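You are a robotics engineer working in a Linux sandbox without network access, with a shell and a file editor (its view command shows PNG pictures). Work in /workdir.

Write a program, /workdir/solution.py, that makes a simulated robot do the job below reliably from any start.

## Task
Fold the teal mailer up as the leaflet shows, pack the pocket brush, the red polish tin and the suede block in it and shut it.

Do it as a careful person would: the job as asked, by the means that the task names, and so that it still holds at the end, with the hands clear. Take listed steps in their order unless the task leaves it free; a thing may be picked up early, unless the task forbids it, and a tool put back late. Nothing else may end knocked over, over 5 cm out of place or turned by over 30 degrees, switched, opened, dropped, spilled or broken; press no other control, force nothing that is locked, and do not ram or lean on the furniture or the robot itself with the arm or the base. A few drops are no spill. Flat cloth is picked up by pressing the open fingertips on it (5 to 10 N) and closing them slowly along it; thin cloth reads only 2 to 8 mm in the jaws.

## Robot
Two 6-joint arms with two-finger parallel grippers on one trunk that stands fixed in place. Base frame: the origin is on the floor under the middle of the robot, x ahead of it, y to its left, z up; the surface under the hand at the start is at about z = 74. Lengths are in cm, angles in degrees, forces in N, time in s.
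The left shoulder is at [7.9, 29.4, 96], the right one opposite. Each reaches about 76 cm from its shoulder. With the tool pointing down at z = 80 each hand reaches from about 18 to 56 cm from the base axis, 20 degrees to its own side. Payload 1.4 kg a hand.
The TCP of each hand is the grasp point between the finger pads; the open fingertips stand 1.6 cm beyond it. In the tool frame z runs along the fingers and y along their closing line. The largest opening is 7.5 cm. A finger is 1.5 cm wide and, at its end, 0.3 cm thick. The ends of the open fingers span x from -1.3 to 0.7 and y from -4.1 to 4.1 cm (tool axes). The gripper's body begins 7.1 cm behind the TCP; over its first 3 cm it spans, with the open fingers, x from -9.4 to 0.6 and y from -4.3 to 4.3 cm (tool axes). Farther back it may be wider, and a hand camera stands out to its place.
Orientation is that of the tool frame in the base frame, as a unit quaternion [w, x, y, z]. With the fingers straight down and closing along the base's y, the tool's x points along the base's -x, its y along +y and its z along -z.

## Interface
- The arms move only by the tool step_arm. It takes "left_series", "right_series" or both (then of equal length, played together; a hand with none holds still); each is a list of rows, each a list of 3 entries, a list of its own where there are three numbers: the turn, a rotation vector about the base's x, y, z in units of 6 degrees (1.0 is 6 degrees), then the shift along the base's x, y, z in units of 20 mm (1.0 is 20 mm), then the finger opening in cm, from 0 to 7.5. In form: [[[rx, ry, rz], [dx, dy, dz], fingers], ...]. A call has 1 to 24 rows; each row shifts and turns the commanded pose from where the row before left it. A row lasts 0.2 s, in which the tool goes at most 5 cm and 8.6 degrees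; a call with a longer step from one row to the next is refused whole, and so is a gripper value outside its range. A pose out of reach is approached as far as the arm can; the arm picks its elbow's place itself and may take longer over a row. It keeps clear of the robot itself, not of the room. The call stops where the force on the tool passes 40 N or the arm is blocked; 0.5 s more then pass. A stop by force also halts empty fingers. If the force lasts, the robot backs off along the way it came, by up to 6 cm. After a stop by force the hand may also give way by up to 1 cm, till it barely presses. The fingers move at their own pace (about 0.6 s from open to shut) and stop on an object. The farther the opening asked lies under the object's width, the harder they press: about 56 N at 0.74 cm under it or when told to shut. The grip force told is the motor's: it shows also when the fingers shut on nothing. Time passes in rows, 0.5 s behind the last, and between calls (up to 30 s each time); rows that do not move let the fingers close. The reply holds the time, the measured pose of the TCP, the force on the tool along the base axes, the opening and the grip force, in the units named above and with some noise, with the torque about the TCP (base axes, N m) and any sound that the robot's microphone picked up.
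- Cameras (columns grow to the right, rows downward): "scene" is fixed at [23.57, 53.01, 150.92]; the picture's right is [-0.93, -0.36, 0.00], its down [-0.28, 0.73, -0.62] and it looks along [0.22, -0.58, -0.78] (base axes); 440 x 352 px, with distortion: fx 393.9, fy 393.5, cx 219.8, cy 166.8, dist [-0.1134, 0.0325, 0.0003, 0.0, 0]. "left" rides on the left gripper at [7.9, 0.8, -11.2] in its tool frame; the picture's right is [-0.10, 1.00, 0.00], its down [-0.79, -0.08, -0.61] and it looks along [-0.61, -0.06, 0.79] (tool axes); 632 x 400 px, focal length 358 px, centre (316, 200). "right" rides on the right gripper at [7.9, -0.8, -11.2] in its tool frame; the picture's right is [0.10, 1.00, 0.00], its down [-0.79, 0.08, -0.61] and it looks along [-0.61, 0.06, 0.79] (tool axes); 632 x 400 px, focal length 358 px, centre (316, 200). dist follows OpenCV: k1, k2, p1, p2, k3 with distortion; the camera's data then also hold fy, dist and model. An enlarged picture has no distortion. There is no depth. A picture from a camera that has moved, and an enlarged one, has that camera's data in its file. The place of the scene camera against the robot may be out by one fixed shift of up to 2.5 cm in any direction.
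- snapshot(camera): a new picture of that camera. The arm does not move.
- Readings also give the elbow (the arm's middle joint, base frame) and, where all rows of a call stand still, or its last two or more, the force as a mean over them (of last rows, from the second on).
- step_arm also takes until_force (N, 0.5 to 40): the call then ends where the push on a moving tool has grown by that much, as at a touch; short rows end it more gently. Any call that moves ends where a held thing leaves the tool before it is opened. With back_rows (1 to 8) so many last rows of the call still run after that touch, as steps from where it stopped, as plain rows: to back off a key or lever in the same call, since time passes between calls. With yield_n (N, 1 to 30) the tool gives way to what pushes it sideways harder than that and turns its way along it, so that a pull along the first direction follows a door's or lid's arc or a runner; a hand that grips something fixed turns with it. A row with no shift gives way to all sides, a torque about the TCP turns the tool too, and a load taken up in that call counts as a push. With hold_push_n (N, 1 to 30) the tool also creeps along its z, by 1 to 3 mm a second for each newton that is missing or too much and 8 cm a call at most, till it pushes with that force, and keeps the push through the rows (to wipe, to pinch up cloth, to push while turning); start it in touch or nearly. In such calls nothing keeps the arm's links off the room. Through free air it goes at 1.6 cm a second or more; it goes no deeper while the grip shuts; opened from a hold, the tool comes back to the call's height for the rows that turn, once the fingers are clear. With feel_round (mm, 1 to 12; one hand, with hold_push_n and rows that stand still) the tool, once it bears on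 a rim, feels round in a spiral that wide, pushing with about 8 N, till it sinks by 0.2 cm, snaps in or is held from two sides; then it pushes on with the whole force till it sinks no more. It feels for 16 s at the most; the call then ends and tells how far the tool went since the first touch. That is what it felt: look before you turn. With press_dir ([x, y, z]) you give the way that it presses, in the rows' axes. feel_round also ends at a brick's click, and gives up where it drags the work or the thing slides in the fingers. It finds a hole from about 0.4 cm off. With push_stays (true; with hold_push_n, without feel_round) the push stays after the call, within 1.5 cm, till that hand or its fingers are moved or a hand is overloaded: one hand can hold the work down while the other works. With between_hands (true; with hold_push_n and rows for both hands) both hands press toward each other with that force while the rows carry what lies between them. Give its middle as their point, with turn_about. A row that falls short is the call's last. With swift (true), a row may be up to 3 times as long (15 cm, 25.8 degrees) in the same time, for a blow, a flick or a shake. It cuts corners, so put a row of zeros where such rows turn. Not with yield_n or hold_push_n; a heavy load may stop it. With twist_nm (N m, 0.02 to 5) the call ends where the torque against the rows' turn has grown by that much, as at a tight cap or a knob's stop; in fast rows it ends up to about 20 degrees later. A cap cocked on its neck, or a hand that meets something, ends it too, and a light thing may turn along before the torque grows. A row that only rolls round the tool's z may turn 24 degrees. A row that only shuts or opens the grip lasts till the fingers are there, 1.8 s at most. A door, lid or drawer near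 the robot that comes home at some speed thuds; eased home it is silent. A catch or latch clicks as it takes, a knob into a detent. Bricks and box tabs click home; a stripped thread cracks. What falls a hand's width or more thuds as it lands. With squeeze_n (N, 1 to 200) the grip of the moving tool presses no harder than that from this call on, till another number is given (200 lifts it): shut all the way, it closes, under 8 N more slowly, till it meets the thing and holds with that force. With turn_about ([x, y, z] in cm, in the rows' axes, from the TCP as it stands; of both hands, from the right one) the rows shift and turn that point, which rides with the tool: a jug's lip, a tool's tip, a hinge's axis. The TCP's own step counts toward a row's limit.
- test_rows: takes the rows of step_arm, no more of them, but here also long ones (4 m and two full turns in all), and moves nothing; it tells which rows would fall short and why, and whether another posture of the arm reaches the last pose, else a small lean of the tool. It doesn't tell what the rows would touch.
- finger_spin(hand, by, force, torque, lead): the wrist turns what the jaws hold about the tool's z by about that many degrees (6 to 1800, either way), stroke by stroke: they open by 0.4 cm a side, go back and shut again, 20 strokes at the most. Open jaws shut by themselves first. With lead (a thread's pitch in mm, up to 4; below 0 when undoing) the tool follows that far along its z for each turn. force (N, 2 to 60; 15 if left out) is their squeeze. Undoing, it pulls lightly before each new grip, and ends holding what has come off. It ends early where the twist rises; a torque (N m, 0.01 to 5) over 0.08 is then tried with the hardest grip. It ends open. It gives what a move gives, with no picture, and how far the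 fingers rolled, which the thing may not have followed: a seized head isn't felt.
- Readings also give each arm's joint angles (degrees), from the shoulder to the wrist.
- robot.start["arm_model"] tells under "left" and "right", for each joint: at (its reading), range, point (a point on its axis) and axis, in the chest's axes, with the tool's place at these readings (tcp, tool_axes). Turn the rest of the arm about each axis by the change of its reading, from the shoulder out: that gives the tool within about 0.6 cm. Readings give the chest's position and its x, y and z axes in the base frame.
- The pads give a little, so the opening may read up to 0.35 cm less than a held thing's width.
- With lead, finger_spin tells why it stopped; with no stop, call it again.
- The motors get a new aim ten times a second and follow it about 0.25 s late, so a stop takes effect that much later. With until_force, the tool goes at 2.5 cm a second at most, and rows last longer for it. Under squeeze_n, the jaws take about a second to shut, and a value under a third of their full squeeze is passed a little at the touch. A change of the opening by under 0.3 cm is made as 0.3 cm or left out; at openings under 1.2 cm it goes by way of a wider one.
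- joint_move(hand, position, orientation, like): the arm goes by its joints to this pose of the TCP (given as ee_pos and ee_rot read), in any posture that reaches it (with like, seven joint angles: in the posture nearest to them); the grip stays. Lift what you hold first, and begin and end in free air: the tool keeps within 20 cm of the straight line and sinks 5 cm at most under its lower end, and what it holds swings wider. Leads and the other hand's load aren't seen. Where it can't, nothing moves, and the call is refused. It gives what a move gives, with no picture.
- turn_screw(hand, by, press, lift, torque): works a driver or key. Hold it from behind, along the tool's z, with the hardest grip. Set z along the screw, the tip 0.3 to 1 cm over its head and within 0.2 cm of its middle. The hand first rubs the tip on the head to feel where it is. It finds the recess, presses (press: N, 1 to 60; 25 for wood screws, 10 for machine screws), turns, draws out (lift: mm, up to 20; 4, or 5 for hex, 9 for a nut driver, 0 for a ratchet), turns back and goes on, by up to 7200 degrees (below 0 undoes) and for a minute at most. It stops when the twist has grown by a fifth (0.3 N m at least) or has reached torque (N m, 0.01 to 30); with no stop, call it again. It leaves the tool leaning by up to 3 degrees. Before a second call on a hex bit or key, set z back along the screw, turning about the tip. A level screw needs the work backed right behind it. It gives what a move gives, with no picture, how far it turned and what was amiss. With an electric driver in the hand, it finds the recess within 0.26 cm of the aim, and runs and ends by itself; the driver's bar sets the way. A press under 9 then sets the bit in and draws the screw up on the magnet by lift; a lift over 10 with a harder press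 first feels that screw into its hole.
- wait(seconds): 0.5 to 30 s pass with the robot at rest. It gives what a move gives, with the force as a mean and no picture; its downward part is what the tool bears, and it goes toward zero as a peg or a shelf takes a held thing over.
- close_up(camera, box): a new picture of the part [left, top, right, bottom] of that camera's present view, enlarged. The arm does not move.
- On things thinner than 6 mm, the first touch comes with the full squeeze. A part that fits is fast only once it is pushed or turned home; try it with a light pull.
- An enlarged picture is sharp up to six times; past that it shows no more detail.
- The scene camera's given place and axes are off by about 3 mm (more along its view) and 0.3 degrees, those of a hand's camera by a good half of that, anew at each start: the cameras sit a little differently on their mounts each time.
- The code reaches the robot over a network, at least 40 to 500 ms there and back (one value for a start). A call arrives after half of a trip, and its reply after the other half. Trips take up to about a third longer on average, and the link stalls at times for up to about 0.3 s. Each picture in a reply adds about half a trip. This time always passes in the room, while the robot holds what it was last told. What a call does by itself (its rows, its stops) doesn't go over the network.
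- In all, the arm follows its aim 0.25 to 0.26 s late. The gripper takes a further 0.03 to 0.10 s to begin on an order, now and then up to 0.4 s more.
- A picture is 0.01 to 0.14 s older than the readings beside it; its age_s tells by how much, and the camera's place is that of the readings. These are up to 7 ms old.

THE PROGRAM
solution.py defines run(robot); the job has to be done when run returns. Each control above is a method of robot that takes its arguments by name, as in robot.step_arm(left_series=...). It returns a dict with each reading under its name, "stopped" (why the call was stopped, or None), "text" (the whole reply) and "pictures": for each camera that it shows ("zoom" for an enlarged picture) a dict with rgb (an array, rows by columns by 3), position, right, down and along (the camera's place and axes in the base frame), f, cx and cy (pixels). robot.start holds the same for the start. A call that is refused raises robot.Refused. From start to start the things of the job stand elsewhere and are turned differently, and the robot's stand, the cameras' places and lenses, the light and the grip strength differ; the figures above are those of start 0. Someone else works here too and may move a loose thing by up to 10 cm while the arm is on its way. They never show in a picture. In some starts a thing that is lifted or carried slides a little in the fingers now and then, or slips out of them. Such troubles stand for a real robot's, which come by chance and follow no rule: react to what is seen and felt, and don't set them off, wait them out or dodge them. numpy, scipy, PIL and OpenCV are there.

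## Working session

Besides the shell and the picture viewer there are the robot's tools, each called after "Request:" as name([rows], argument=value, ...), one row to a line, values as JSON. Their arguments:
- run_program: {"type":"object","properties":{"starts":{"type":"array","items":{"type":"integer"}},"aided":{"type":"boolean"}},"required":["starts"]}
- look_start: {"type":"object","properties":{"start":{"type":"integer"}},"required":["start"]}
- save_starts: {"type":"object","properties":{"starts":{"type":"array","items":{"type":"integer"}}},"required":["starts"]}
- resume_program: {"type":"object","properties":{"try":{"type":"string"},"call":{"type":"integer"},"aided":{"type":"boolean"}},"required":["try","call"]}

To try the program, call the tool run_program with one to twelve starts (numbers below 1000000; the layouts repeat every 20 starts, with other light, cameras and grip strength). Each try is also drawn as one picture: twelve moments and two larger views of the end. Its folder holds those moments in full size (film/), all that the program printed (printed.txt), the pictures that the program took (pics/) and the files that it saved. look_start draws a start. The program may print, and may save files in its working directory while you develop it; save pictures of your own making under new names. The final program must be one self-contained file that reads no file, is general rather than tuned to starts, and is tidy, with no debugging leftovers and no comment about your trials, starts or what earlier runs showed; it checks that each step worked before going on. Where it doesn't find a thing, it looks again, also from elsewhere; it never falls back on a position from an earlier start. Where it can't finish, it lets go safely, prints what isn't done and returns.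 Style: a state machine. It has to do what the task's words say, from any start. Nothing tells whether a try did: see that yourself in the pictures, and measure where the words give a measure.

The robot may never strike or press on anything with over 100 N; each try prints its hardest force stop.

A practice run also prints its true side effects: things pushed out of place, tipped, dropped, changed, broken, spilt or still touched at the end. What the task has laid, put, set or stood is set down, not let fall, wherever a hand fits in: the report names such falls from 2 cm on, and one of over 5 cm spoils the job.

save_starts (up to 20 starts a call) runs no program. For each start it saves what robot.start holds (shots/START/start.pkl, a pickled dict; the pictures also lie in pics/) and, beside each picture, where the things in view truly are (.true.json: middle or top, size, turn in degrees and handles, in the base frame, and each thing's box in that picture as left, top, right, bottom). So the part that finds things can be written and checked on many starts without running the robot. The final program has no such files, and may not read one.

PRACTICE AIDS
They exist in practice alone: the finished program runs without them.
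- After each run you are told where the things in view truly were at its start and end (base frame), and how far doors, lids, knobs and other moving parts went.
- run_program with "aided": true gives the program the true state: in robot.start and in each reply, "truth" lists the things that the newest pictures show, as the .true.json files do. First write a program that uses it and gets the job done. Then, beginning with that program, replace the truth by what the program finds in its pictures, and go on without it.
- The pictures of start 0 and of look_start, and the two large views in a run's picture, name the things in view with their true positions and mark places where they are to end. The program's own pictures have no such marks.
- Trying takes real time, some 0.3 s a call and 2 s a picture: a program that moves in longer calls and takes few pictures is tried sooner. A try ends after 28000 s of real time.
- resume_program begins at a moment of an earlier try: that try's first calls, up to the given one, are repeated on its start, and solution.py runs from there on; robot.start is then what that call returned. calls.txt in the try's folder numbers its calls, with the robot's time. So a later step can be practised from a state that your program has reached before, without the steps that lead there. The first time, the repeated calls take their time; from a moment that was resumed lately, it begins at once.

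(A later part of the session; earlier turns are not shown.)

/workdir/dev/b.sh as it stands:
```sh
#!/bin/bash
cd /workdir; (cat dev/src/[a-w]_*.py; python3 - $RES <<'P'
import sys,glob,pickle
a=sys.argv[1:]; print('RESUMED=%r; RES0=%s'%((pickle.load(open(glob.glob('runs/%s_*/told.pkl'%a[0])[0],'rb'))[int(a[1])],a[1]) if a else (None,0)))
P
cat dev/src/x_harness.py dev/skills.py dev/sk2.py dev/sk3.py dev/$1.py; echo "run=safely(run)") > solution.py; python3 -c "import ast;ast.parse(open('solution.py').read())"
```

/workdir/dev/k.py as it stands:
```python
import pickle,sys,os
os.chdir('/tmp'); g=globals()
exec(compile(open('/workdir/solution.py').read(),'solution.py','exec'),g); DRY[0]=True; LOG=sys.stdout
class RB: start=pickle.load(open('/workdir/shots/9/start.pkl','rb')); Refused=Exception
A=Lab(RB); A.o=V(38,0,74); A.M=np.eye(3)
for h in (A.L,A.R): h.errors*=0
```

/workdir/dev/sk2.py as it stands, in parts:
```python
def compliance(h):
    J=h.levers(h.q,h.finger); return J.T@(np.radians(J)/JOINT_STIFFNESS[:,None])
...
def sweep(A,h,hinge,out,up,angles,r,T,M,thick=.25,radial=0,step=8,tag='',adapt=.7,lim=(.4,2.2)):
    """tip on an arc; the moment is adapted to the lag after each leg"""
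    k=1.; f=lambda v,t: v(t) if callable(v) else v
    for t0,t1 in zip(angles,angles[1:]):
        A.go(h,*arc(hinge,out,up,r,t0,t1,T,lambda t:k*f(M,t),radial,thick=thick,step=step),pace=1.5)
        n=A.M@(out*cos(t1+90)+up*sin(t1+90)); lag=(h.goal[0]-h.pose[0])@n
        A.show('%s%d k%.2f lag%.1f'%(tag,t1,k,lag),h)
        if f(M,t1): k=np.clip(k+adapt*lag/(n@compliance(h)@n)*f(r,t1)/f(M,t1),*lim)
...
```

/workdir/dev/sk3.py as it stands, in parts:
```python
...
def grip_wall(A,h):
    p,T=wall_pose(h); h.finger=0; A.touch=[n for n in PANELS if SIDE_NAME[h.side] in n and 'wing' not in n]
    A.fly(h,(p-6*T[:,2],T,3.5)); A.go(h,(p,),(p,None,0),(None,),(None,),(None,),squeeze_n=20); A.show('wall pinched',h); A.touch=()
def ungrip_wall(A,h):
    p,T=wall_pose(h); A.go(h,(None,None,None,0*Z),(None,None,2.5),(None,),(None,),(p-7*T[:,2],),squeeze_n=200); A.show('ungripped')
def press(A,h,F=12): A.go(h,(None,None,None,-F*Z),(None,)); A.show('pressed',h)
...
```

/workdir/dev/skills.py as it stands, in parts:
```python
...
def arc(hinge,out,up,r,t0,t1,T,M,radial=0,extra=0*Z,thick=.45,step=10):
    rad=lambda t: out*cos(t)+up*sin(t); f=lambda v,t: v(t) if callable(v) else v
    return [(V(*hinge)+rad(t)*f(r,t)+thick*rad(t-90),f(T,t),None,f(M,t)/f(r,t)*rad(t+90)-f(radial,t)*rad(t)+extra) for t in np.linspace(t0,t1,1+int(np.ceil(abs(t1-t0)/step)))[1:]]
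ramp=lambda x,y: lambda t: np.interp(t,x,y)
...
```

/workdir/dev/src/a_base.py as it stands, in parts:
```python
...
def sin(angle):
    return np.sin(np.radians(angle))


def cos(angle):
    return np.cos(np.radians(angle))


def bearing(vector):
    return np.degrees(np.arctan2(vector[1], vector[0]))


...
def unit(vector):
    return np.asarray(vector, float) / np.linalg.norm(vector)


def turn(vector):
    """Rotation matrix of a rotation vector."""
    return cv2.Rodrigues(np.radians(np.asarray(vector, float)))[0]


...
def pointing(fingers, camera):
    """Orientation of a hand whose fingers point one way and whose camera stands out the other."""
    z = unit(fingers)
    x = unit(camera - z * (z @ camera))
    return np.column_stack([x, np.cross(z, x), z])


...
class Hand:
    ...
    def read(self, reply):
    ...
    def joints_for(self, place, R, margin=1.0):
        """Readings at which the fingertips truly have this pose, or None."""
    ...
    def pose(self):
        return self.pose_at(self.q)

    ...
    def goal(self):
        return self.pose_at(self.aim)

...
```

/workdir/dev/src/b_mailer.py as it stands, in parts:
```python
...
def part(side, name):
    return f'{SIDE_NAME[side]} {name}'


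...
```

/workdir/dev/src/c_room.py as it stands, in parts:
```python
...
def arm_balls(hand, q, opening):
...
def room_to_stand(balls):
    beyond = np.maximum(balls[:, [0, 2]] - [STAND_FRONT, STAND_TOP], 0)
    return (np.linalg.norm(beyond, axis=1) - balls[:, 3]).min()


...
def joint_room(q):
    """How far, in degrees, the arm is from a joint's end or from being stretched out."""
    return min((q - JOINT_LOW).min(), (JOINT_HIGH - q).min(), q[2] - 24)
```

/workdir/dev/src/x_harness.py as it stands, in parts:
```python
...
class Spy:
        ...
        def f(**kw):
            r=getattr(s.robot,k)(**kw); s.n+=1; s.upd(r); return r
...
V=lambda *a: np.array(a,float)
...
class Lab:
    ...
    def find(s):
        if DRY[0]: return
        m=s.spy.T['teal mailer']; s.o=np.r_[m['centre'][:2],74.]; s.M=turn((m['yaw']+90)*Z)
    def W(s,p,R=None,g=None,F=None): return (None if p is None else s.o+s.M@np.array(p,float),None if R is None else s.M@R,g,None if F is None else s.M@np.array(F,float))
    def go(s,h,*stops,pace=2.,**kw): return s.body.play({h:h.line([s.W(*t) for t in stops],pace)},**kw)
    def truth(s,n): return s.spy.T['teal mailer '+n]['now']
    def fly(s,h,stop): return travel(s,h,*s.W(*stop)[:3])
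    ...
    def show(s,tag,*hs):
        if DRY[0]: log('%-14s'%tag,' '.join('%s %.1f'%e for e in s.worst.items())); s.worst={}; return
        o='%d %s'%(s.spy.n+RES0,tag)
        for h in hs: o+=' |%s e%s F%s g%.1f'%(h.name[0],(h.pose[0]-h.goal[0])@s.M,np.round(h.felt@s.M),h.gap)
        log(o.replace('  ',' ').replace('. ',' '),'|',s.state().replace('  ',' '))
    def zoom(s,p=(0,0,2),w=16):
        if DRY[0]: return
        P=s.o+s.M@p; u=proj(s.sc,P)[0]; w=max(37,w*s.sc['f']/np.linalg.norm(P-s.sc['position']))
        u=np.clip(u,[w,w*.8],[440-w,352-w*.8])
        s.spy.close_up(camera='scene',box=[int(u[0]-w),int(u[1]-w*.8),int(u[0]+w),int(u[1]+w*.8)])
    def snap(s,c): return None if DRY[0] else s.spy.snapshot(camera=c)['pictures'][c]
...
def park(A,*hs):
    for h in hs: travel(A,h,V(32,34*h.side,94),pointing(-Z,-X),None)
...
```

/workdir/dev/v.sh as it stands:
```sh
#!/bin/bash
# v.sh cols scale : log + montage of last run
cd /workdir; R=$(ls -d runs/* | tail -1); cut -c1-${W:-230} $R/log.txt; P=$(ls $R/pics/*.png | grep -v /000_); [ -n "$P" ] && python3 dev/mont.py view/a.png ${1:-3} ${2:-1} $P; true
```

View /workdir/start0/pics/000_scene.png

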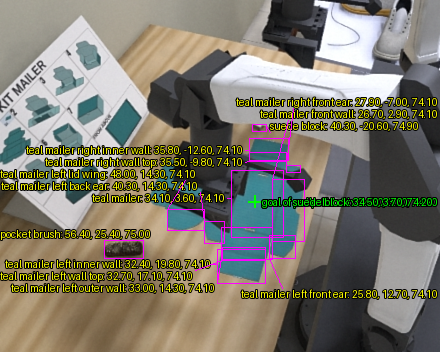

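```bash
cd /workdir && ls runs/061_start9 runs/061_start9/pics view | head -70; python3 -c "
import json
d=json.load(open('shots/9/pics/000_scene.true.json'))
for t in (d if isinstance(d,list) else d.get('things',d)): print(t)
"
```

```text
runs/061_start9:
calls.txt
film
film.png
log.txt
pics
printed.txt
solution.py
told.pkl

runs/061_start9/pics:
214_scene.json
214_scene.png
223_zoom.json
223_zoom.png

view:
a.png
blank.png
scenes.png
{'name': 'teal mailer', 'centre': [41.1, -4.5, 74.1], 'size': [16.1, 9.7, 0.2], 'yaw': -112.0, 'tilt': 0, 'foot_top_z': [74.0, 74.2], 'box': [168, 158, 219, 202]}
{'name': 'pocket brush', 'centre': [53.4, 19.4, 75.0], 'size': [2.8, 8.0, 2.0], 'yaw': -10.0, 'tilt': 0, 'foot_top_z': [74.0, 76.0], 'box': [210, 121, 221, 129]}
{'name': 'teal mailer inside', 'top': [41.5, -4.6, 74.2], 'size': [12.2, 7.1], 'yaw': -112.0}
{'name': 'red polish tin', 'centre': [65.1, -39.6, 74.9], 'size': [5.4, 5.4, 1.8], 'yaw': 12.0, 'tilt': 0, 'foot_top_z': [74.0, 75.8], 'box': [360, 246, 393, 275]}
{'name': 'suede block', 'centre': [43.8, -28.6, 74.9], 'size': [2.4, 6.2, 1.8], 'yaw': 52.0, 'tilt': 0, 'foot_top_z': [74.0, 75.8], 'box': [227, 236, 262, 259]}
{'name': 'teal mailer front wall', 'centre': [34.3, -1.7, 74.1], 'moves': 'turns', 'axis': [0.38, 0.92, 0.0], 'pivot': [36.6, -2.6, 74.1], 'now': 0.0, 'shut_open': [90.0, 0.0], 'box': [144, 158, 179, 201]}
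{'name': 'teal mailer right inner wall', 'centre': [34.9, -19.5, 74.1], 'handles': [[34.2, -21.2, 74.1]], 'moves': 'turns', 'axis': [-0.92, 0.38, 0.0], 'pivot': [35.9, -17.2, 74.1], 'now': -0.0, 'shut_open': [90.0, 0.0], 'box': [161, 218, 210, 239]}
{'name': 'teal mailer left front ear', 'centre': [38.2, 7.5, 74.1], 'handles': [[39.1, 8.8, 74.1]], 'moves': 'turns', 'axis': [0.92, -0.38, 0.0], 'pivot': [37.2, 5.6, 74.1], 'now': -0.0, 'shut_open': [90.0, 0.0], 'box': [158, 148, 180, 159]}
{'name': 'teal mailer right wall top', 'centre': [36.0, -17.0, 74.1], 'moves': 'turns', 'axis': [-0.92, 0.38, 0.0], 'pivot': [36.1, -16.8, 74.1], 'now': -0.0, 'shut_open': [90.0, 0.0], 'box': [165, 217, 210, 221]}
{'name': 'teal mailer right outer wall', 'centre': [37.0, -14.4, 74.1], 'moves': 'turns', 'axis': [-0.92, 0.38, 0.0], 'pivot': [38.0, -11.9, 74.1], 'now': -0.0, 'shut_open': [90.0, 0.0], 'box': [163, 201, 214, 220]}
{'name': 'teal mailer right front ear', 'centre': [30.6, -10.9, 74.1], 'handles': [[30.4, -12.5, 74.1]], 'moves': 'turns', 'axis': [-0.92, 0.38, 0.0], 'pivot': [31.2, -8.9, 74.1], 'now': -0.0, 'shut_open': [90.0, 0.0], 'box': [144, 199, 167, 214]}
{'name': 'teal mailer right back ear', 'centre': [44.1, -16.4, 74.1], 'handles': [[43.1, -17.7, 74.1]], 'moves': 'turns', 'axis': [-0.92, 0.38, 0.0], 'pivot': [45.1, -14.6, 74.1], 'now': 0.0, 'shut_open': [90.0, 0.0], 'box': [213, 201, 238, 217]}
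{'name': 'teal mailer left outer wall', 'centre': [45.2, 5.4, 74.1], 'moves': 'turns', 'axis': [0.92, -0.38, 0.0], 'pivot': [44.2, 3.0, 74.1], 'now': -0.0, 'shut_open': [90.0, 0.0], 'box': [179, 147, 220, 160]}
{'name': 'teal mailer left wall top', 'centre': [46.3, 8.0, 74.1], 'moves': 'turns', 'axis': [0.92, -0.38, 0.0], 'pivot': [46.2, 7.8, 74.1], 'now': -0.0, 'shut_open': [90.0, 0.0], 'box': [186, 146, 219, 148]}
{'name': 'teal mailer right lid wing', 'centre': [51.4, -18.6, 74.1], 'handles': [[51.7, -20.6, 74.1]], 'moves': 'turns', 'axis': [-0.92, 0.38, 0.0], 'pivot': [52.0, -16.8, 74.1], 'now': 0.0, 'shut_open': [90.0, 0.0], 'box': [239, 201, 280, 217]}
{'name': 'teal mailer left inner wall', 'centre': [47.3, 10.6, 74.1], 'handles': [[48.0, 12.3, 74.1]], 'moves': 'turns', 'axis': [0.92, -0.38, 0.0], 'pivot': [46.3, 8.3, 74.1], 'now': -0.0, 'shut_open': [90.0, 0.0], 'box': [187, 136, 219, 147]}
```

View /workdir/runs/061_start9/pics/223_zoom.png

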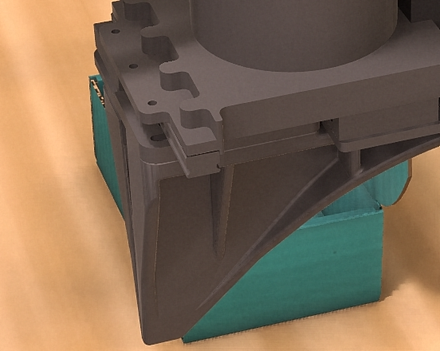

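```bash
cd /workdir && python3 - <<'P'
import pickle,glob
s=pickle.load(open('shots/0/start.pkl','rb'))
print(s.keys())
P
cat dev/dry.py dev/mont.py; ls pics | head; ls runs/0[0-1]*/pics | head -40
```

```text
dict_keys(['stopped', 'text', 'time', 'left_ee_pos', 'left_ee_rot', 'left_contact_force', 'left_wrist_torque', 'left_finger_gap', 'left_gripper_force', 'left_joint angles', 'left_elbow', 'right_ee_pos', 'right_ee_rot', 'right_contact_force', 'right_wrist_torque', 'right_finger_gap', 'right_gripper_force', 'right_joint angles', 'right_elbow', 'chest position', 'chest axes', 'pictures', 'arm_model'])
import pickle,sys,os
os.chdir('/tmp'); g={}
exec(compile(open('/workdir/solution.py').read(),'solution.py','exec'),g); g['DRY'][0]=True; g['LOG']=sys.stdout
class R: start=pickle.load(open('/workdir/shots/9/start.pkl','rb')); Refused=Exception
g['run'](R)
import sys,glob
from PIL import Image, ImageDraw
# usage: mont.py out cols scale files...
out,cols,sc=sys.argv[1],int(sys.argv[2]),float(sys.argv[3]); fs=sys.argv[4:]
ims=[Image.open(f).convert('RGB') for f in fs]
ims=[i.resize((int(i.width*sc),int(i.height*sc)),Image.LANCZOS) for i in ims]
w=max(i.width for i in ims);h=max(i.height for i in ims)
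W=Image.new('RGB',(w*min(cols,len(ims)),h*((len(ims)+cols-1)//cols)))
D=ImageDraw.Draw(W)
for k,(i,f) in enumerate(zip(ims,fs)):
    W.paste(i,((k%cols)*w,(k//cols)*h)); D.text(((k%cols)*w+3,(k//cols)*h+3),f.split('/')[-1][:-4],fill=(255,255,0))
W.save(out)
runs/002_start8/pics:
000_left.json
000_left.png
000_right.json
000_right.png
000_scene.json
000_scene.png
001_zoom.json
001_zoom.png
002_zoom.json
002_zoom.png
003_zoom.json
003_zoom.png
004_zoom.json
004_zoom.png

runs/003_start3/pics:
000_left.json
000_left.png
000_right.json
000_right.png
000_scene.json
000_scene.png
001_zoom.json
001_zoom.png
002_zoom.json
002_zoom.png
003_zoom.json
003_zoom.png
004_zoom.json
004_zoom.png
005_zoom.json
005_zoom.png
006_zoom.json
006_zoom.png
008_left.json
008_left.png

runs/004_start14/pics:
000_left.json
```

```bash
cd /workdir && cat > dev/sk4.py <<'E'
def lid_frame(L,BW=89):
    """hinge, direction up the lid, inward normal"""
    t=BW-90+L; return V(4.85+5.19*cos(BW),0,.08+5.19*sin(BW)),V(-sin(t),0,cos(t)),V(-cos(t),0,-sin(t))
def tuck_pose(s,L,phi,ln=75,r=1.9,b=4.6):
    H,u,n=lid_frame(L); d=u*cos(phi)+n*sin(phi)
    return H+9.39*u+r*d+b*s*Y,pointing(-s*Y*sin(ln)-d*cos(ln),-d)
def wing_pose(s,L,t,r,g,ln=65,uu=5.8,cam=1):
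    H,u,n=lid_frame(L); p=H+uu*u+(7.25+r*cos(t))*s*Y+r*sin(t)*n
    return p-g/2*n,pointing(-s*Y*sin(ln)-u*cos(ln),-u*cam),g
def vee_pose(h,L,phi,r=3.5,r1=None,b=0):
    H,u,n=lid_frame(L); d=u*cos(phi)+n*sin(phi); apex=H+9.39*u+b*Y
    p1=apex-(r1 or r)*u-.1*n; p2=apex+r*d-.1*(n*cos(phi)-u*sin(phi)); c=unit(p1-p2); z=np.cross(Y,c)
    return (p1+p2)/2,pointing(z if z[2]<0 else -z,h.side*Y),np.linalg.norm(p1-p2)
E
sed -i 's#dev/sk3.py#dev/sk3.py dev/sk4.py#' dev/b.sh; dev/b.sh x14; cat > /tmp/k1.py <<'E'
exec(open('/workdir/dev/k.py').read())
h=A.R; s=-1
def chk(p,T,g=0):
    q=h.joints_for(*A.W(p,T)[:2])
    if q is None: return '   --   '
    B=arm_balls(h,q,g); return '%3.0f/%2.0f/%2.0f'%(joint_room(q),(B[:,2]-B[:,3]).min()-74,room_to_stand(B))
for x in (38,42,46):
  A.o=V(x,0,74)
  for ln in (60,70,80,90):
    print(x,ln,' | '.join(chk(*tuck_pose(s,0,phi,ln)) for phi in (0,30,60,90,110,125,140)))
  for cam in (1,-1):
   for ln in (50,65,75): print('  wing',cam,ln,' | '.join(chk(*wing_pose(s,0,t,2.8,3.2,ln,cam=cam)) for t in (-20,30,90,160)))
  print('  vee',' | '.join(chk(*vee_pose(h,L,phi)) for L,phi in ((10,60),(20,80),(30,100),(45,110),(60,110),(68,110))))
E
python3 /tmp/k1.py
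```

```text
38 60  32/13/23 |  42/13/18 |  23/13/ 9 |    --    |    --    |    --    |    --   
38 70  22/10/23 |  30/11/17 |  22/11/ 9 |    --    |    --    |    --    |    --   
38 80  14/ 8/21 |  19/ 8/15 |  15/10/ 9 |    --    |    --    |    --    |    --   
38 90   9/ 5/16 |   7/ 6/13 |    --    |    --    |    --    |    --    |    --   
  wing 1 50  39/11/24 |  40/11/22 |  41/11/21 |  42/11/23
  wing 1 65  24/ 6/24 |  24/ 6/22 |  26/ 6/20 |  27/ 6/22
  wing 1 75  14/ 4/24 |  14/ 4/22 |  16/ 4/20 |  18/ 4/21
  wing -1 50  21/ 9/24 |  20/ 9/22 |  14/ 9/20 |   8/ 9/22
  wing -1 65  22/ 6/23 |  21/ 6/21 |  12/ 6/20 |   4/ 6/21
  wing -1 75  13/ 4/22 |  13/ 4/21 |   5/ 4/19 |    --   
  vee    --    |    --    |    --    |  34/ 9/14 |  54/ 7/11 |  61/ 5/ 8
42 60  31/13/26 |  40/13/21 |  31/13/11 |    --    |    --    |    --    |    --   
42 70  22/10/26 |  29/11/20 |  28/11/12 |    --    |    --    |    --    |    --   
42 80  13/ 8/25 |  18/ 8/19 |  21/10/13 |    --    |    --    |    --    |    --   
42 90   8/ 5/20 |   9/ 6/17 |   5/ 9/14 |    --    |    --    |    --    |    --   
  wing 1 50  39/11/24 |  39/11/25 |  40/11/25 |  41/11/24
  wing 1 65  24/ 6/24 |  24/ 6/25 |  25/ 6/24 |  26/ 6/24
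  wing 1 75  14/ 4/23 |  14/ 4/24 |  15/ 4/24 |  17/ 4/24
  wing -1 50  21/ 9/23 |  20/ 9/24 |  15/ 9/24 |  10/ 9/23
  wing -1 65  23/ 6/22 |  22/ 6/22 |  13/ 6/23 |   6/ 6/22
  wing -1 75  13/ 4/21 |  13/ 4/22 |   7/ 4/22 |    --   
  vee    --    |    --    |    --    |  30/ 9/18 |  53/ 7/15 |  62/ 5/12
46 60  31/13/24 |  39/13/25 |  38/13/14 |    --    |    --    |    --    |    --   
46 70  21/10/24 |  27/11/24 |  32/11/15 |    --    |    --    |    --    |    --   
46 80  12/ 8/24 |  16/ 8/22 |  20/10/16 |   1/10/14 |    --    |    --    |    --   
46 90   7/ 5/23 |   8/ 6/20 |   8/ 9/18 |   6/10/17 |   3/ 7/17 |    --    |    --   
  wing 1 50  35/11/22 |  39/11/23 |  40/11/24 |  41/11/23
  wing 1 65  24/ 6/22 |  24/ 6/23 |  25/ 6/24 |  26/ 6/23
  wing 1 75  14/ 4/22 |  14/ 4/23 |  15/ 4/23 |  16/ 4/23
  wing -1 50  22/ 9/21 |  21/ 9/22 |  16/ 9/23 |  12/ 9/22
  wing -1 65  23/ 6/20 |  22/ 6/21 |  15/ 6/22 |   8/ 6/21
  wing -1 75  13/ 4/19 |  13/ 4/20 |   9/ 4/21 |    --   
  vee    --    |    --    |    --    |  23/ 9/19 |  50/ 7/18 |  63/ 5/15
```

```bash
cd /workdir && cat >> dev/sk4.py <<'E'
def lid_now(A): return 0 if DRY[0] else A.truth('lid')-A.truth('back wall')+89+0*89
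def lid_frame(L,BW=89):
    t=BW-90+L; return V(4.85+5.19*cos(BW),0,.08+5.19*sin(BW)),V(-sin(t),0,cos(t)),V(-cos(t),0,-sin(t))
def wing(A,s,L=0,ln=52,uu=5.4,cam=-1,r=2.8,S=12):
    h=A.H[s]; H,u,n=lid_frame(L); A.touch=('lid','tuck',part(s,'wing')); g=3.3; k=np.sign(wing_pose(s,L,0,r,g,ln,uu,cam)[1][:,1]@n)
    P=lambda t,r=r,g=g: wing_pose(s,L,t,r,g,ln,uu,cam); F=lambda t,M=5: M/r*(n*cos(t)-s*Y*sin(t))
    p,T,_=P(-35); h.finger=k*g/2
    A.fly(h,(p+6*s*Y+2*Z,T,g)); A.go(h,(p,)); A.show('behind',h)
    for ts in ((-10,15,30,45),(60,75,90)):
        A.go(h,*[(*P(t),F(t)*(t>0)) for t in ts],pace=1); A.show(ts[-1],h)
    A.go(h,(P(90)[0]-2.3*s*Y,None,None,F(125)*.7),pace=.8); A.show('in',h); h.finger=0
    p=H+uu*u+4.7*s*Y
    A.go(h,*[(p+(gg/2-.3*(gg>0))*n,None,gg,0*Z) for gg in (2.6,1.9,1.2,0,0,0,0)],squeeze_n=S); A.show('shut',h); A.folds[part(s,'wing')]=170
def unwing(A,s,L=0):
    h=A.H[s]; H,u,n=lid_frame(L); p,T=A.at(h); p=(h.goal[0]-A.o)@A.M
    A.go(h,*[(p+gg/2*n*.8,None,gg) for gg in (1.3,2.5,3.7,5,6.2,6.2)],squeeze_n=200); A.show('open',h)
    A.go(h,(p+2.5*n+9*s*Y+3*Z,)); A.show('free'); A.touch=(); A.folds[part(s,'wing')]=95
def tuck(A,s,L=0,top=120,ln=52):
    h=A.H[s]; H,u,n=lid_frame(L); C=H+9.39*u+3.5*s*Y; T=pointing(-s*Y*sin(ln)-Z*cos(ln),-Z); A.touch=('tuck','lid'); h.finger=0
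    at=lambda t,r: C+r*(u*cos(t)+n*sin(t))
    A.fly(h,(at(-35,3.6)+7*s*Y+2*Z,T,0)); A.go(h,(at(-35,3.6),)); A.show('behind',h)
    sweep(A,h,C,u,n,[-20,30,60,90,top],3.5,T,ramp([-10,15],[0,8]),thick=.6,step=12,adapt=.3)
    A.go(h,*arc(C,u,n,3.7,top,40,T,0,step=20,thick=.6),(at(25,4)+7*s*Y+4*Z,),pace=2); A.show('free'); A.touch=(); A.folds['tuck']=top/2
def boxed(A):
    A.folds.update({'front':90,'back':88}); A.folds.update({part(k,n):90 for k in (1,-1) for n in ('outer','top','inner','front ear','back ear')})
    if DRY[0]: A.o=V(44,-1.5,74); A.M=np.eye(3)
E
cat > dev/x15.py <<'E'
def run(robot):
    A=Lab(robot); boxed(A); L,R=A.L,A.R
    grip_wall(A,L); press(A,L,10); wing(A,-1,3); A.snap('right'); ungrip_wall(A,L)
    wing(A,1,3); unwing(A,1,3); tuck(A,1,3); A.snap('left'); unwing(A,-1,3); A.snap('right'); A.zoom((0,0,8),14); A.show('end')
E
dev/b.sh x15; python3 dev/dry.py | cut -c1-120
```

```text
wall pinched   hands 12.9 stand 6.5 table 8.2 card 1.8 joint 21.8 lead -0.0
pressed        hands 17.1 stand 9.6 table 8.2 card -0.5 joint 69.3 lead -5.0
behind         hands 13.9 stand 18.2 table 8.8 card 5.9 joint 13.9 lead -0.0
45             hands 12.9 stand 22.6 table 8.7 card 5.4 joint 26.0 lead -0.8
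90             hands 11.0 stand 23.9 table 8.6 card 5.0 joint 21.4 lead -0.7
in             hands 8.8 stand 24.0 table 8.6 card 4.6 joint 16.3 lead -0.4
shut           hands 8.6 stand 23.6 table 8.7 card 4.5 joint 15.9 lead -0.0
ungripped      hands 9.0 stand 6.7 table 8.2 card -0.5 joint 59.8 lead -3.7
behind         hands 10.7 stand 8.1 table 8.8 card 5.9 joint 15.9 lead -0.0
45             hands 13.9 stand 21.3 table 8.7 card 5.4 joint 14.5 lead -0.8
90             hands 11.9 stand 22.7 table 8.6 card 5.0 joint 10.2 lead -0.7
in             hands 9.6 stand 22.7 table 8.6 card 4.6 joint 5.7 lead -0.5
shut           hands 9.3 stand 22.3 table 8.7 card 4.5 joint 5.3 lead -0.0
open           hands 9.3 stand 22.5 table 8.6 card 4.4 joint 4.6 lead -0.0
free           hands 11.2 stand 23.4 table 9.2 card 5.3 joint 8.2 lead -0.0
behind         hands 10.6 stand 19.3 table 11.8 card 4.5 joint 22.3 lead -0.0
30 k1.00 lag0.0 hands 10.7 stand 23.4 table 16.9 card 5.0 joint 35.9 lead -1.5
60 k1.00 lag0.0 hands 10.3 stand 24.8 table 15.8 card 4.5 joint 36.4 lead -1.5
90 k1.00 lag0.0 hands 9.7 stand 24.7 table 14.1 card 3.4 joint 36.7 lead -1.4
120 k1.00 lag0.0 hands 9.0 stand 24.4 table 12.3 card 1.9 joint 36.7 lead -1.1
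free           hands 9.5 stand 24.3 table 13.5 card 2.9 joint 24.4 lead -0.0
open           hands 18.2 stand 23.6 table 8.6 card -0.6 joint 15.3 lead -0.0
free           hands 20.0 stand 23.7 table 9.2 card -0.1 joint 19.4 lead -0.0
end            
```

```bash
cd /workdir && RES="061 177" dev/b.sh x15 && echo ok
```

```text
ok
```

Request:
resume_program(try="061_start9", call=177, aided=true)

```text
start 9: the program ran to its end; ended at 457 s after 33 calls; force stops 0; side effects: none; picture: runs/062_start9/film.png
truly, at the start (base frame, cm): teal mailer middle [41.1, -4.5, 74.1], turned -112.0 degrees; pocket brush middle [53.4, 19.4, 75.0], turned -10.0 degrees; teal mailer inside top [41.5, -4.6, 74.2], turned -112.0 degrees; red polish tin middle [65.1, -39.6, 74.9], turned 12.0 degrees; suede block middle [43.8, -28.6, 74.9], turned 52.0 degrees; teal mailer front wall middle [34.3, -1.7, 74.1], turned to 0.0 degrees (shut 90.0, open 0.0); teal mailer right inner wall middle [34.9, -19.5, 74.1], turned to -0.0 degrees (shut 90.0, open 0.0); teal mailer left front ear middle [38.2, 7.5, 74.1], turned to -0.0 degrees (shut 90.0, open 0.0); teal mailer right wall top middle [36.0, -17.0, 74.1], turned to -0.0 degrees (shut 90.0, open 0.0); teal mailer right outer wall middle [37.0, -14.4, 74.1], turned to -0.0 degrees (shut 90.0, open 0.0); teal mailer right front ear middle [30.6, -10.9, 74.1], turned to -0.0 degrees (shut 90.0, open 0.0); teal mailer right back ear middle [44.1, -16.4, 74.1], turned to 0.0 degrees (shut 90.0, open 0.0); teal mailer left outer wall middle [45.2, 5.4, 74.1], turned to -0.0 degrees (shut 90.0, open 0.0); teal mailer left wall top middle [46.3, 8.0, 74.1], turned to -0.0 degrees (shut 90.0, open 0.0); teal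 mailer right lid wing middle [51.4, -18.6, 74.1], turned to 0.0 degrees (shut 90.0, open 0.0); teal mailer left inner wall middle [47.3, 10.6, 74.1], turned to -0.0 degrees (shut 90.0, open 0.0)
truly, at the end (base frame, cm): teal mailer middle [44.8, -0.5, 74.1], turned -90.0 degrees; teal mailer inside top [45.2, -0.5, 74.2], turned -90.0 degrees; red polish tin middle [65.1, -39.6, 74.9], turned 12.0 degrees; suede block middle [43.7, -28.5, 74.9], turned 51.0 degrees; teal mailer right lid wing middle [47.3, -7.3, 84.0], turned to 103.5 degrees (shut 90.0, open 0.0); teal mailer right wall top middle [44.7, -8.4, 79.3], turned to 97.2 degrees (shut 90.0, open 0.0); teal mailer tuck flap middle [48.4, -0.5, 91.0], turned to 4.5 degrees (shut 90.0, open 0.0); teal mailer left lid wing middle [47.4, 6.8, 84.0], turned to 87.7 degrees (shut 90.0, open 0.0); teal mailer right outer wall middle [44.7, -8.6, 76.7], turned to 89.5 degrees (shut 90.0, open 0.0); teal mailer right inner wall middle [44.7, -8.1, 76.7], turned to 81.9 degrees (shut 90.0, open 0.0); teal mailer right front ear middle [42.0, -8.3, 76.5], turned to 89.4 degrees (shut 90.0, open 0.0); teal mailer lid middle [49.3, -0.5, 84.0], turned to 5.7 degrees (shut 90.0, open 0.0); teal mailer left wall top middle [44.9, 7.4, 79.3], turned to 90.7 degrees (shut 90.0, open 0.0); teal mailer back wall middle [49.7, -0.5, 76.7], turned to 89.5 degrees (shut 90.0, open 0.0); teal mailer left outer wall middle [44.9, 7.6, 76.7], turned to 89.5 degrees (shut 90.0, open 0.0); teal mailer left inner wall middle [44.9, 7.1, 76.8], turned to 88.5 degrees (shut 90.0, open 0.0)
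truly, parts that move: teal mailer front wall turns from 90 (shut) to 0 (open) degrees: 0 at the start, 0 to 89.8 on the way, 89.8 at the end; teal mailer right inner wall turns from 90 (shut) to 0 (open) degrees: -0 at the start, -0 to 94.5 on the way, 81.9 at the end; teal mailer left front ear turns from 90 (shut) to 0 (open) degrees: -0 at the start, -0 to 90 on the way, 89.4 at the end; teal mailer right wall top turns from 90 (shut) to 0 (open) degrees: -0 at the start, -0 to 97.4 on the way, 97.2 at the end; teal mailer right outer wall turns from 90 (shut) to 0 (open) degrees: -0 at the start, -0 to 89.7 on the way, 89.5 at the end; teal mailer right front ear turns from 90 (shut) to 0 (open) degrees: -0 at the start, -0 to 89.4 on the way, 89.4 at the end; teal mailer right back ear turns from 90 (shut) to 0 (open) degrees: 0 at the start, 0 to 0 on the way, 0 at the end; teal mailer left outer wall turns from 90 (shut) to 0 (open) degrees: -0 at the start, -0 to 90.5 on the way, 89.5 at the end
```

```bash
cd /workdir && dev/v.sh 2 0.8
```

```text
180 wall pinched |l e[ 0 -0.3 -0.1] F[ 1 -0 -2.] g0.6 | M [-0. -0.7 0.1] y0 t0 BW=89 FW=90 LFE=89 LOW=90 LWT=90 L=4 RIW=82 ROW=90 RWT=97
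181 pressed |l e[-0.1 -0.2 -0.2] F[ 1 -0 -12.] g0.6 | M [-0. -0.7 0.1] y0 t0 
183 behind |r e[ 0  0.3 -0.4] F[ 0 -0 -0.] g3.3 | M [-0. -0.7 0.1] y0 t0 
184 45 |r e[ 0.9 -0.2 -0 ] F[-3 2 -1.] g3.3 | M [-0.3 -0.6 0.2] y-3 t1 RLW=16
185 90 |r e[ 1.2 -0.6 0.1] F[-1 5 -1.] g3.3 | M [-0.3 -0.6 0.4] y-3 t2 RLW=93
186 in |r e[ 0.1 0.2 -0.2] F[ 1 1 -0.] g3.3 | M [-0.2 -0.6 0.3] y-2 t1 RLW=145
187 shut |r e[-0.3 0 -0.4] F[-1 -2 1.] g0.6 | M [-0.1 -0.6 0.1] y-2 t0 L=2 RLW=172
189 ungripped | M [-0.1 -0.5 0.2] y-2 t1 LIW=88
191 behind |l e[ 0.1 -0.1 0.1] F[ 0 -1 -1.] g3.3 | M [-0. -0.5 0.2] y-3 t1 LBE=89
192 45 |l e[-0.1 0 -0.2] F[-1 -2 -0.] g3.3 | M [-0.6 -0.6 0.3] y1 t1 LLW=41
193 90 |l e[-0.1 -0.3 0.1] F[-0 -1 -0.] g3.3 | M [-0.3 -0.6 0.2] y-1 t1 LLW=95
194 in |l e[-0.1 -0.3 0.1] F[ 1 -1 -0.] g3.3 | M [-0.1 -0.5 0.2] y-2 t0 LLW=131
195 shut |l e[-0.1 -0.1 -0.1] F[0 1 1.] g0.5 | M [-0.2 -0.7 0.3] y-1 t1 LLW=172 L=4
196 open |l e[ 0 -0.2 -0.1] F[-1 0 -0.] g6.2 | M [-0. -0.5 0.2] y-3 t1 LLW=88
197 free | M [-0. -0.5 0.2] y-2 t1 
200 behind |l e[-0 -0.3 -0.3] F[ 0 0 -1.] g0.0 | M [-0. -0.5 0.2] y-2 t1 
201 30 k1.00 lag-0.0 |l e[ 0.3 0.1 -0.5] F[-3 -0 -1.] g0.0 | M [ 0.1 -0.4 0.2] y1 t1 L=6 TF=10
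202 60 k1.00 lag0.9 |l e[1.3 0.2 0.3] F[-2 -1 -3.] g0.0 | M [-0.1 -0.5 0.1] y2 t0 TF=12
203 90 k1.16 lag1.8 |l e[2 0.1 1.9] F[-0 -4 -8.] g0.0 | M [-0.1 -0.6 0.2] y2 t1 L=8 TF=14
204 120 k1.59 lag1.4 |l e[ 2.8 -0.2 3.4] F[ 1 -3 -9.] g0.0 | M [-0.1 -0.8 1.1] y-1 t12 L=20 TF=16
205 free | M [-0.3 -0.2 0.4] y-2 t2 L=6 TF=4
207 open |r e[-0  0.2 -0.2] F[ 0 0 -0.] g6.2 | M [0.8 1. 0.1] y-1 t0 RFE=89 RLW=104
208 free | M [0.8 1. 0.1] y-1 t0 
210 end | M [0.8 1. 0.1] y-1 t0 
```

View /workdir/view/a.png

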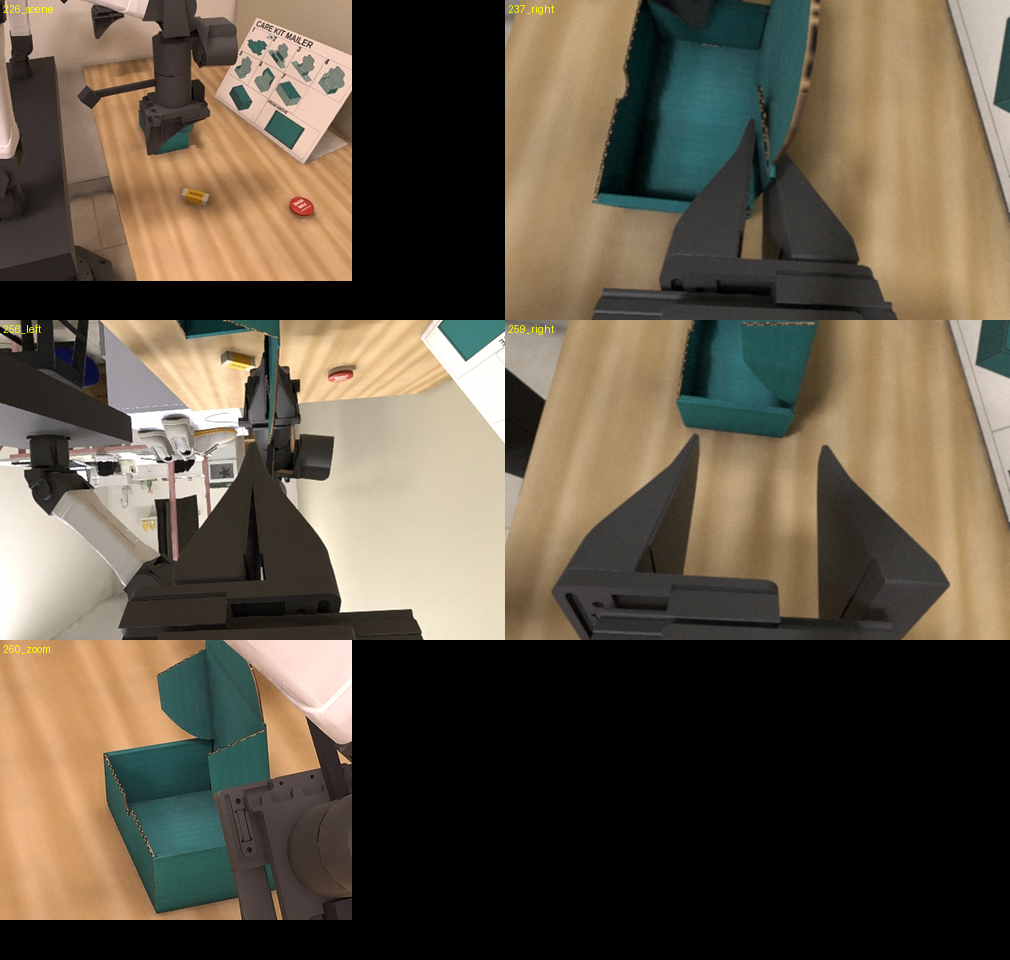

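```bash
cd /workdir
cat >> dev/sk4.py <<'E'
def creep(A,h,hinge,out,up,t0,top,r,T,M,thick=.25,step=15,Mmax=30,radial=0):
    t=t0; f=lambda v,t: v(t) if callable(v) else v; k=0; tries=0
    while t<top-.1 and tries<25:
        t1=min(top,t+step); tries+=1
        A.go(h,*arc(hinge,out,up,r,t,t1,T,lambda t:f(M,t)+k,radial,thick=thick,step=8),pace=1.5)
        n=A.M@(out*cos(t1+90)+up*sin(t1+90)); lag=(h.goal[0]-h.pose[0])@n
        A.show('%d M%.0f lag%.1f'%(t1,f(M,t1)+k,lag),h)
        k=np.clip(k+.7*lag/(n@compliance(h)@n)*f(r,t1),-f(M,t1)*.6,Mmax-f(M,t1))
        t=t1-max(0,np.degrees((lag-.3)/f(r,t1)))
def tuck(A,s,L=0,top=120,ln=52):
    h=A.H[s]; H,u,n=lid_frame(L); C=H+9.39*u+2.5*s*Y; T=pointing(-s*Y*sin(ln)-Z*cos(ln),-Z); A.touch=('tuck','lid'); h.finger=0
    at=lambda t,r: C+r*(u*cos(t)+n*sin(t))
    A.fly(h,(at(-35,3.6)+7*s*Y+2*Z,T,0)); A.go(h,(at(-35,3.6),)); A.show('behind',h)
    creep(A,h,C,u,n,-20,top,3.6,T,ramp([-10,15],[0,12]),thick=.5,step=18)
    A.go(h,*arc(C,u,n,3.7,top,40,T,0,step=20,thick=.6),(at(25,4)+7*s*Y+4*Z,),pace=2); A.show('free'); A.touch=(); A.folds['tuck']=top/2
E
cat > dev/x15.py <<'E'
def run(robot):
    A=Lab(robot); boxed(A); L,R=A.L,A.R; A.folds.update({part(1,'wing'):90,part(-1,'wing'):170})
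    A.go(R,(None,None,0,-7*Z),(None,),squeeze_n=20); A.show('press',R)
    tuck(A,1,4); unwing(A,-1,3); A.zoom((0,0,8),14); A.show('end')
E
RES="062 197" dev/b.sh x15
```

```text
(no output)
```

Request:
resume_program(try="062_start9", call=197, aided=true)

```text
start 9: the program ran to its end; ended at 465 s after 18 calls; force stops 0; side effects: none; picture: runs/063_start9/film.png
truly, at the start (base frame, cm): teal mailer middle [41.1, -4.5, 74.1], turned -112.0 degrees; pocket brush middle [53.4, 19.4, 75.0], turned -10.0 degrees; teal mailer inside top [41.5, -4.6, 74.2], turned -112.0 degrees; red polish tin middle [65.1, -39.6, 74.9], turned 12.0 degrees; suede block middle [43.8, -28.6, 74.9], turned 52.0 degrees; teal mailer front wall middle [34.3, -1.7, 74.1], turned to 0.0 degrees (shut 90.0, open 0.0); teal mailer right inner wall middle [34.9, -19.5, 74.1], turned to -0.0 degrees (shut 90.0, open 0.0); teal mailer left front ear middle [38.2, 7.5, 74.1], turned to -0.0 degrees (shut 90.0, open 0.0); teal mailer right wall top middle [36.0, -17.0, 74.1], turned to -0.0 degrees (shut 90.0, open 0.0); teal mailer right outer wall middle [37.0, -14.4, 74.1], turned to -0.0 degrees (shut 90.0, open 0.0); teal mailer right front ear middle [30.6, -10.9, 74.1], turned to -0.0 degrees (shut 90.0, open 0.0); teal mailer right back ear middle [44.1, -16.4, 74.1], turned to 0.0 degrees (shut 90.0, open 0.0); teal mailer left outer wall middle [45.2, 5.4, 74.1], turned to -0.0 degrees (shut 90.0, open 0.0); teal mailer left wall top middle [46.3, 8.0, 74.1], turned to -0.0 degrees (shut 90.0, open 0.0); teal mailer right lid wing middle [51.4, -18.6, 74.1], turned to 0.0 degrees (shut 90.0, open 0.0); teal mailer left inner wall middle [47.3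, 10.6, 74.1], turned to -0.0 degrees (shut 90.0, open 0.0)
truly, at the end (base frame, cm): teal mailer middle [43.7, -1.4, 74.1], turned -95.0 degrees; pocket brush middle [53.4, 20.0, 75.0], turned -16.0 degrees; teal mailer inside top [44.1, -1.5, 74.2], turned -95.0 degrees; red polish tin middle [65.1, -39.6, 74.9], turned 12.0 degrees; suede block middle [43.7, -28.5, 74.9], turned 51.0 degrees; teal mailer right lid wing middle [45.5, -8.4, 83.9], turned to 103.5 degrees (shut 90.0, open 0.0); teal mailer right wall top middle [43.0, -9.3, 79.3], turned to 97.2 degrees (shut 90.0, open 0.0); teal mailer right outer wall middle [43.0, -9.5, 76.7], turned to 89.5 degrees (shut 90.0, open 0.0); teal mailer right inner wall middle [43.0, -9.0, 76.7], turned to 82.0 degrees (shut 90.0, open 0.0); teal mailer tuck flap middle [45.3, -1.6, 89.4], turned to 65.8 degrees (shut 90.0, open 0.0); teal mailer left lid wing middle [46.8, 5.6, 83.9], turned to 87.8 degrees (shut 90.0, open 0.0); teal mailer lid middle [48.0, -1.8, 84.0], turned to 7.1 degrees (shut 90.0, open 0.0); teal mailer back wall middle [48.6, -1.9, 76.7], turned to 89.7 degrees (shut 90.0, open 0.0); teal mailer left wall top middle [44.5, 6.4, 79.3], turned to 90.7 degrees (shut 90.0, open 0.0); teal mailer front wall middle [38.9, -1.0, 76.7], turned to 89.8 degrees (shut 90.0, open 0.0); teal mailer left outer wall middle [44.5, 6.6, 76.7], turned to 89.5 degrees (shut 90.0, open 0.0)
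truly, parts that move: teal mailer front wall turns from 90 (shut) to 0 (open) degrees: 0 at the start, 0 to 89.8 on the way, 89.8 at the end; teal mailer right inner wall turns from 90 (shut) to 0 (open) degrees: -0 at the start, -0 to 82 on the way, 82 at the end; teal mailer left front ear turns from 90 (shut) to 0 (open) degrees: -0 at the start, -0 to -0 on the way, -0 at the end; teal mailer right wall top turns from 90 (shut) to 0 (open) degrees: -0 at the start, -0 to 97.3 on the way, 97.2 at the end; teal mailer right outer wall turns from 90 (shut) to 0 (open) degrees: -0 at the start, -0 to 89.5 on the way, 89.5 at the end; teal mailer right front ear turns from 90 (shut) to 0 (open) degrees: -0 at the start, -0 to -0 on the way, -0 at the end; teal mailer right back ear turns from 90 (shut) to 0 (open) degrees: 0 at the start, 0 to 0 on the way, 0 at the end; teal mailer left outer wall turns from 90 (shut) to 0 (open) degrees: -0 at the start, -0 to 90.5 on the way, 89.5 at the end
```

```bash
cd /workdir && dev/v.sh 2 0.8
```

```text
199 press |r e[-0.1 -0.2 -0.8] F[-1 -1 -6.] g0.6 | M [0. 0. 0.4] y-1 t3 BW=89 FW=90 LLW=88 LOW=90 LWT=91 L=6 RIW=82 RLW=172 ROW=90 RWT=97
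202 behind |l e[-0.1 -0 -0.4] F[ 1 -1 -2.] g0.0 | M [0. 0. 0.4] y-1 t3 LIW=88
203 -2 M4 lag0.0 |l e[ 0 -0 -0.1] F[-1 -1 -1.] g0.0 | M [0. 0. 0.4] y-1 t3 TF=7
204 16 M12 lag-0.2 |l e[-0.1 0 -0.3] F[-2 -1 -3.] g0.0 | M [0. 0. 0.4] y0 t3 L=9 TF=13
205 34 M11 lag0.5 |l e[0.6 0 0 ] F[-3 -0 -3.] g0.0 | M [-0.1 -0.  0.3] y0 t3 TF=15
206 48 M13 lag0.7 |l e[0.9 0 0.2] F[-4 -0 -4.] g0.0 | M [-0.1 -0.  0.3] y0 t3 TF=25
207 59 M15 lag0.2 |l e[ 0.6 0.1 -0.1] F[-3 -0 -4.] g0.0 | M [-0.1 -0.  0.3] y0 t2 TF=51
208 77 M16 lag-1.4 |l e[-0.7 0.6 -1.3] F[-0 -0 -3.] g0.0 | M [0. 0. 0.3] y0 t3 TF=99
209 95 M10 lag-0.8 |l e[-0.1 0.1 -0.9] F[ 1 -1 -3.] g0.0 | M [0. 0. 0.3] y0 t3 TF=110
210 113 M5 lag-0.4 |l e[-0.1 0.1 -0.5] F[ 1 -0 -1.] g0.0 | M [0. 0. 0.4] y0 t3 TF=121
211 120 M5 lag-0.2 |l e[-0  0.1 -0.3] F[ 1 0 -0.] g0.0 | M [0. 0. 0.4] y0 t3 TF=124
212 free | M [0. 0. 0.4] y0 t3 TF=66
213 open |r e[-1.4 -0.9 -3.9] F[-0 -1 0.] g6.2 | M [-0.3 0.6 0.1] y-4 t0 L=7 RLW=104
214 free | M [-0.3 0.6 0.1] y-4 t0 
215 end | M [-0.3 0.6 0.1] y-4 t0 
```

```bash
cd /workdir && cat >> dev/sk4.py <<'E'
def unwing(A,s,L=0):
    h=A.H[s]; H,u,n=lid_frame(L); p=(h.goal[0]-A.o)@A.M
    A.go(h,(None,None,None,0*Z),*[(p+gg/2*n*.8,None,gg) for gg in (1.3,2.5,3.7,5,6.2,6.2)],squeeze_n=200); A.show('open',h)
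    A.go(h,(p+2.5*n+9*s*Y+3*Z,)); A.show('free'); A.touch=(); A.folds[part(s,'wing')]=95
def nod(A,s,L0,top=45,L1=20,ln=52,uu=5.4):
    h=A.H[s]; T=lambda L: wing_pose(s,L,0,0,0,ln,uu,-1)[1]
    def P(L,F): H,u,n=lid_frame(L); return H+uu*u+4.7*s*Y,turn(-.5*(L-L0)*Y)@T(L0),None,F
    for L in (12,20,30,top): A.go(h,P(L,-6*Z+1*lid_frame(L)[2]*(L<25) if L<25 else -2.5*Z),(None,)); A.show('nod %d'%L,h)
    A.go(h,P(30,-2*Z),P(L1,0*Z)); A.show('back',h); A.folds['lid']=L1
def vee(h,p1,p2,b=0):
    c=unit(p1-p2); z=np.cross(Y,c); return (p1+p2)/2+b*Y,pointing(z if z[2]<0 else -z,h.side*Y),min(7.5,np.linalg.norm(p1-p2))
def shut(A,h,L0,phi0):
    h.finger=0; A.touch=('lid','tuck','left wing','right wing')
    def on_lid(L,uu): H,u,n=lid_frame(L); return H+uu*u-.25*n
    H,u,n=lid_frame(L0); c=H+9.39*u+3.4*(u*cos(phi0)+n*sin(phi0)); end=V(-3.9,0,6.5)
    def key(k):
        p2=c+(end-c)*k; d=p2-H; D=np.linalg.norm(d); phi=np.degrees(np.arccos(np.clip((D*D-9.39**2-3.4**2)/(2*9.39*3.4),-1,1)))
        L=bearing([d[2],-d[0]])-bearing([9.39+3.4*cos(phi),3.4*sin(phi)])+1
        l=max(0,min(25,L+phi/2-90)); Hh,uu,nn=lid_frame(L); e=V(cos(l),0,sin(l)); g=min(7,((Hh-.25*nn-p2)@nn)/(e@nn)+1.2*(1-k)**2)
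        return vee(h,p2+g*e,p2),L,phi
    (p,T,g),*_=key(0); A.fly(h,(p+5*Z,T,g)); A.go(h,(p+.5*Z,)); A.show('over',h)
    for ks in ((0,.12,.25),(.37,.5),(.62,.75),(.87,1,1)):
        A.go(h,*[(*key(k)[0],-2*Z*k**.5) for k in ks],pace=.7); A.show('k%.2f L%.0f phi%.0f g%.1f'%(ks[-1],*key(ks[-1])[1:],key(ks[-1])[0][2]),h)
    A.snap(h.name)
    for L in (66,73): A.go(h,vee(h,on_lid(L,6),end),(None,),pace=.5); A.show('in %d'%L,h)
    p1=on_lid(73,6); e=V(cos(25),0,sin(-12)); A.go(h,vee(h,p1,p1-5*V(cos(5),0,sin(5))),(None,),(None,),vee(h,p1,p1-5*V(cos(8),0,-sin(8)))); A.show('opened',h)
    for L in (80,86,91): p1=on_lid(L,6.5); A.go(h,vee(h,p1,p1-5*V(cos(8),0,-sin(8))),(None,),pace=.5); A.show('down %d'%L,h)
    A.go(h,(None,None,None,-7*Z),(None,)); A.show('pressed',h)
    A.go(h,(None,None,None,0*Z),(V(-3,0,12),),pace=.7); A.show('free'); A.touch=()
E
cat > dev/x15.py <<'E'
def run(robot):
    A=Lab(robot); boxed(A); L,R=A.L,A.R; A.folds.update({part(1,'wing'):90,part(-1,'wing'):170,'tuck':66})
    if DRY[0]: A.fly(R,wing_pose(-1,4,180,2.55,0,52,5.4,-1))
    park(A,L); nod(A,-1,5); unwing(A,-1,20); park(A,R); A.find()
    shut(A,L,22 if DRY[0] else A.truth('lid')+A.truth('back wall')-89,66); A.snap('left'); park(A,L); A.zoom((0,0,5),12); A.show('end')
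E
dev/b.sh x15;  python3 dev/dry.py | cut -c1-120; RES="063 212" dev/b.sh x15
```

```text
nod 12         hands 7.0 stand 12.0 table 8.3 card -0.4 joint 14.0 lead -3.7
nod 20         hands 37.5 stand 22.6 table 8.0 card 1.1 joint 16.0 lead -3.8
nod 30         hands 37.3 stand 20.4 table 7.4 card 1.5 joint 16.0 lead -2.6
nod 45         hands 37.2 stand 17.2 table 6.2 card 2.5 joint 16.1 lead -1.4
back           hands 37.3 stand 18.8 table 6.8 card 1.1 joint 16.0 lead -1.2
open           hands 37.3 stand 20.1 table 7.2 card -0.5 joint 15.1 lead -0.0
free           hands 39.1 stand 20.7 table 7.8 card 0.4 joint 19.1 lead -0.0
T,g),*_=key(0); A.fly(h,(p+5*Z,T,g)); A.go(h,(p+.5*Z,)); A.show('over',h)
                       ~~~~~^^^^^^^^^^^^^^^
  File "solution.py", line 440, in fly
    def fly(s,h,stop): return travel(s,h,*s.W(*stop)[:3])
                              ~~~~~~^^^^^^^^^^^^^^^^^^^^^
  File "solution.py", line 484, in travel
    try: way=h.swing([(p+shifts[i],T,g,None) for p,T,i in ((p0,R0,a),(place,R,b)) if i]+[(place,R,g,None)])
             ~~~~~~~^^^^^^^^^^^^^^^^^^^^^^^^^^^^^^^^^^^^^^^^^^^^^^^^^^^^^^^^^^^^^^^^^^^^^^^^^^^^^^^^^^^^^^^
  File "solution.py", line 214, in swing
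    raise Setback(f'the {self.name} hand does not reach {np.round(place)}')
Setback: the left hand does not reach [45. -2. 93.]
```

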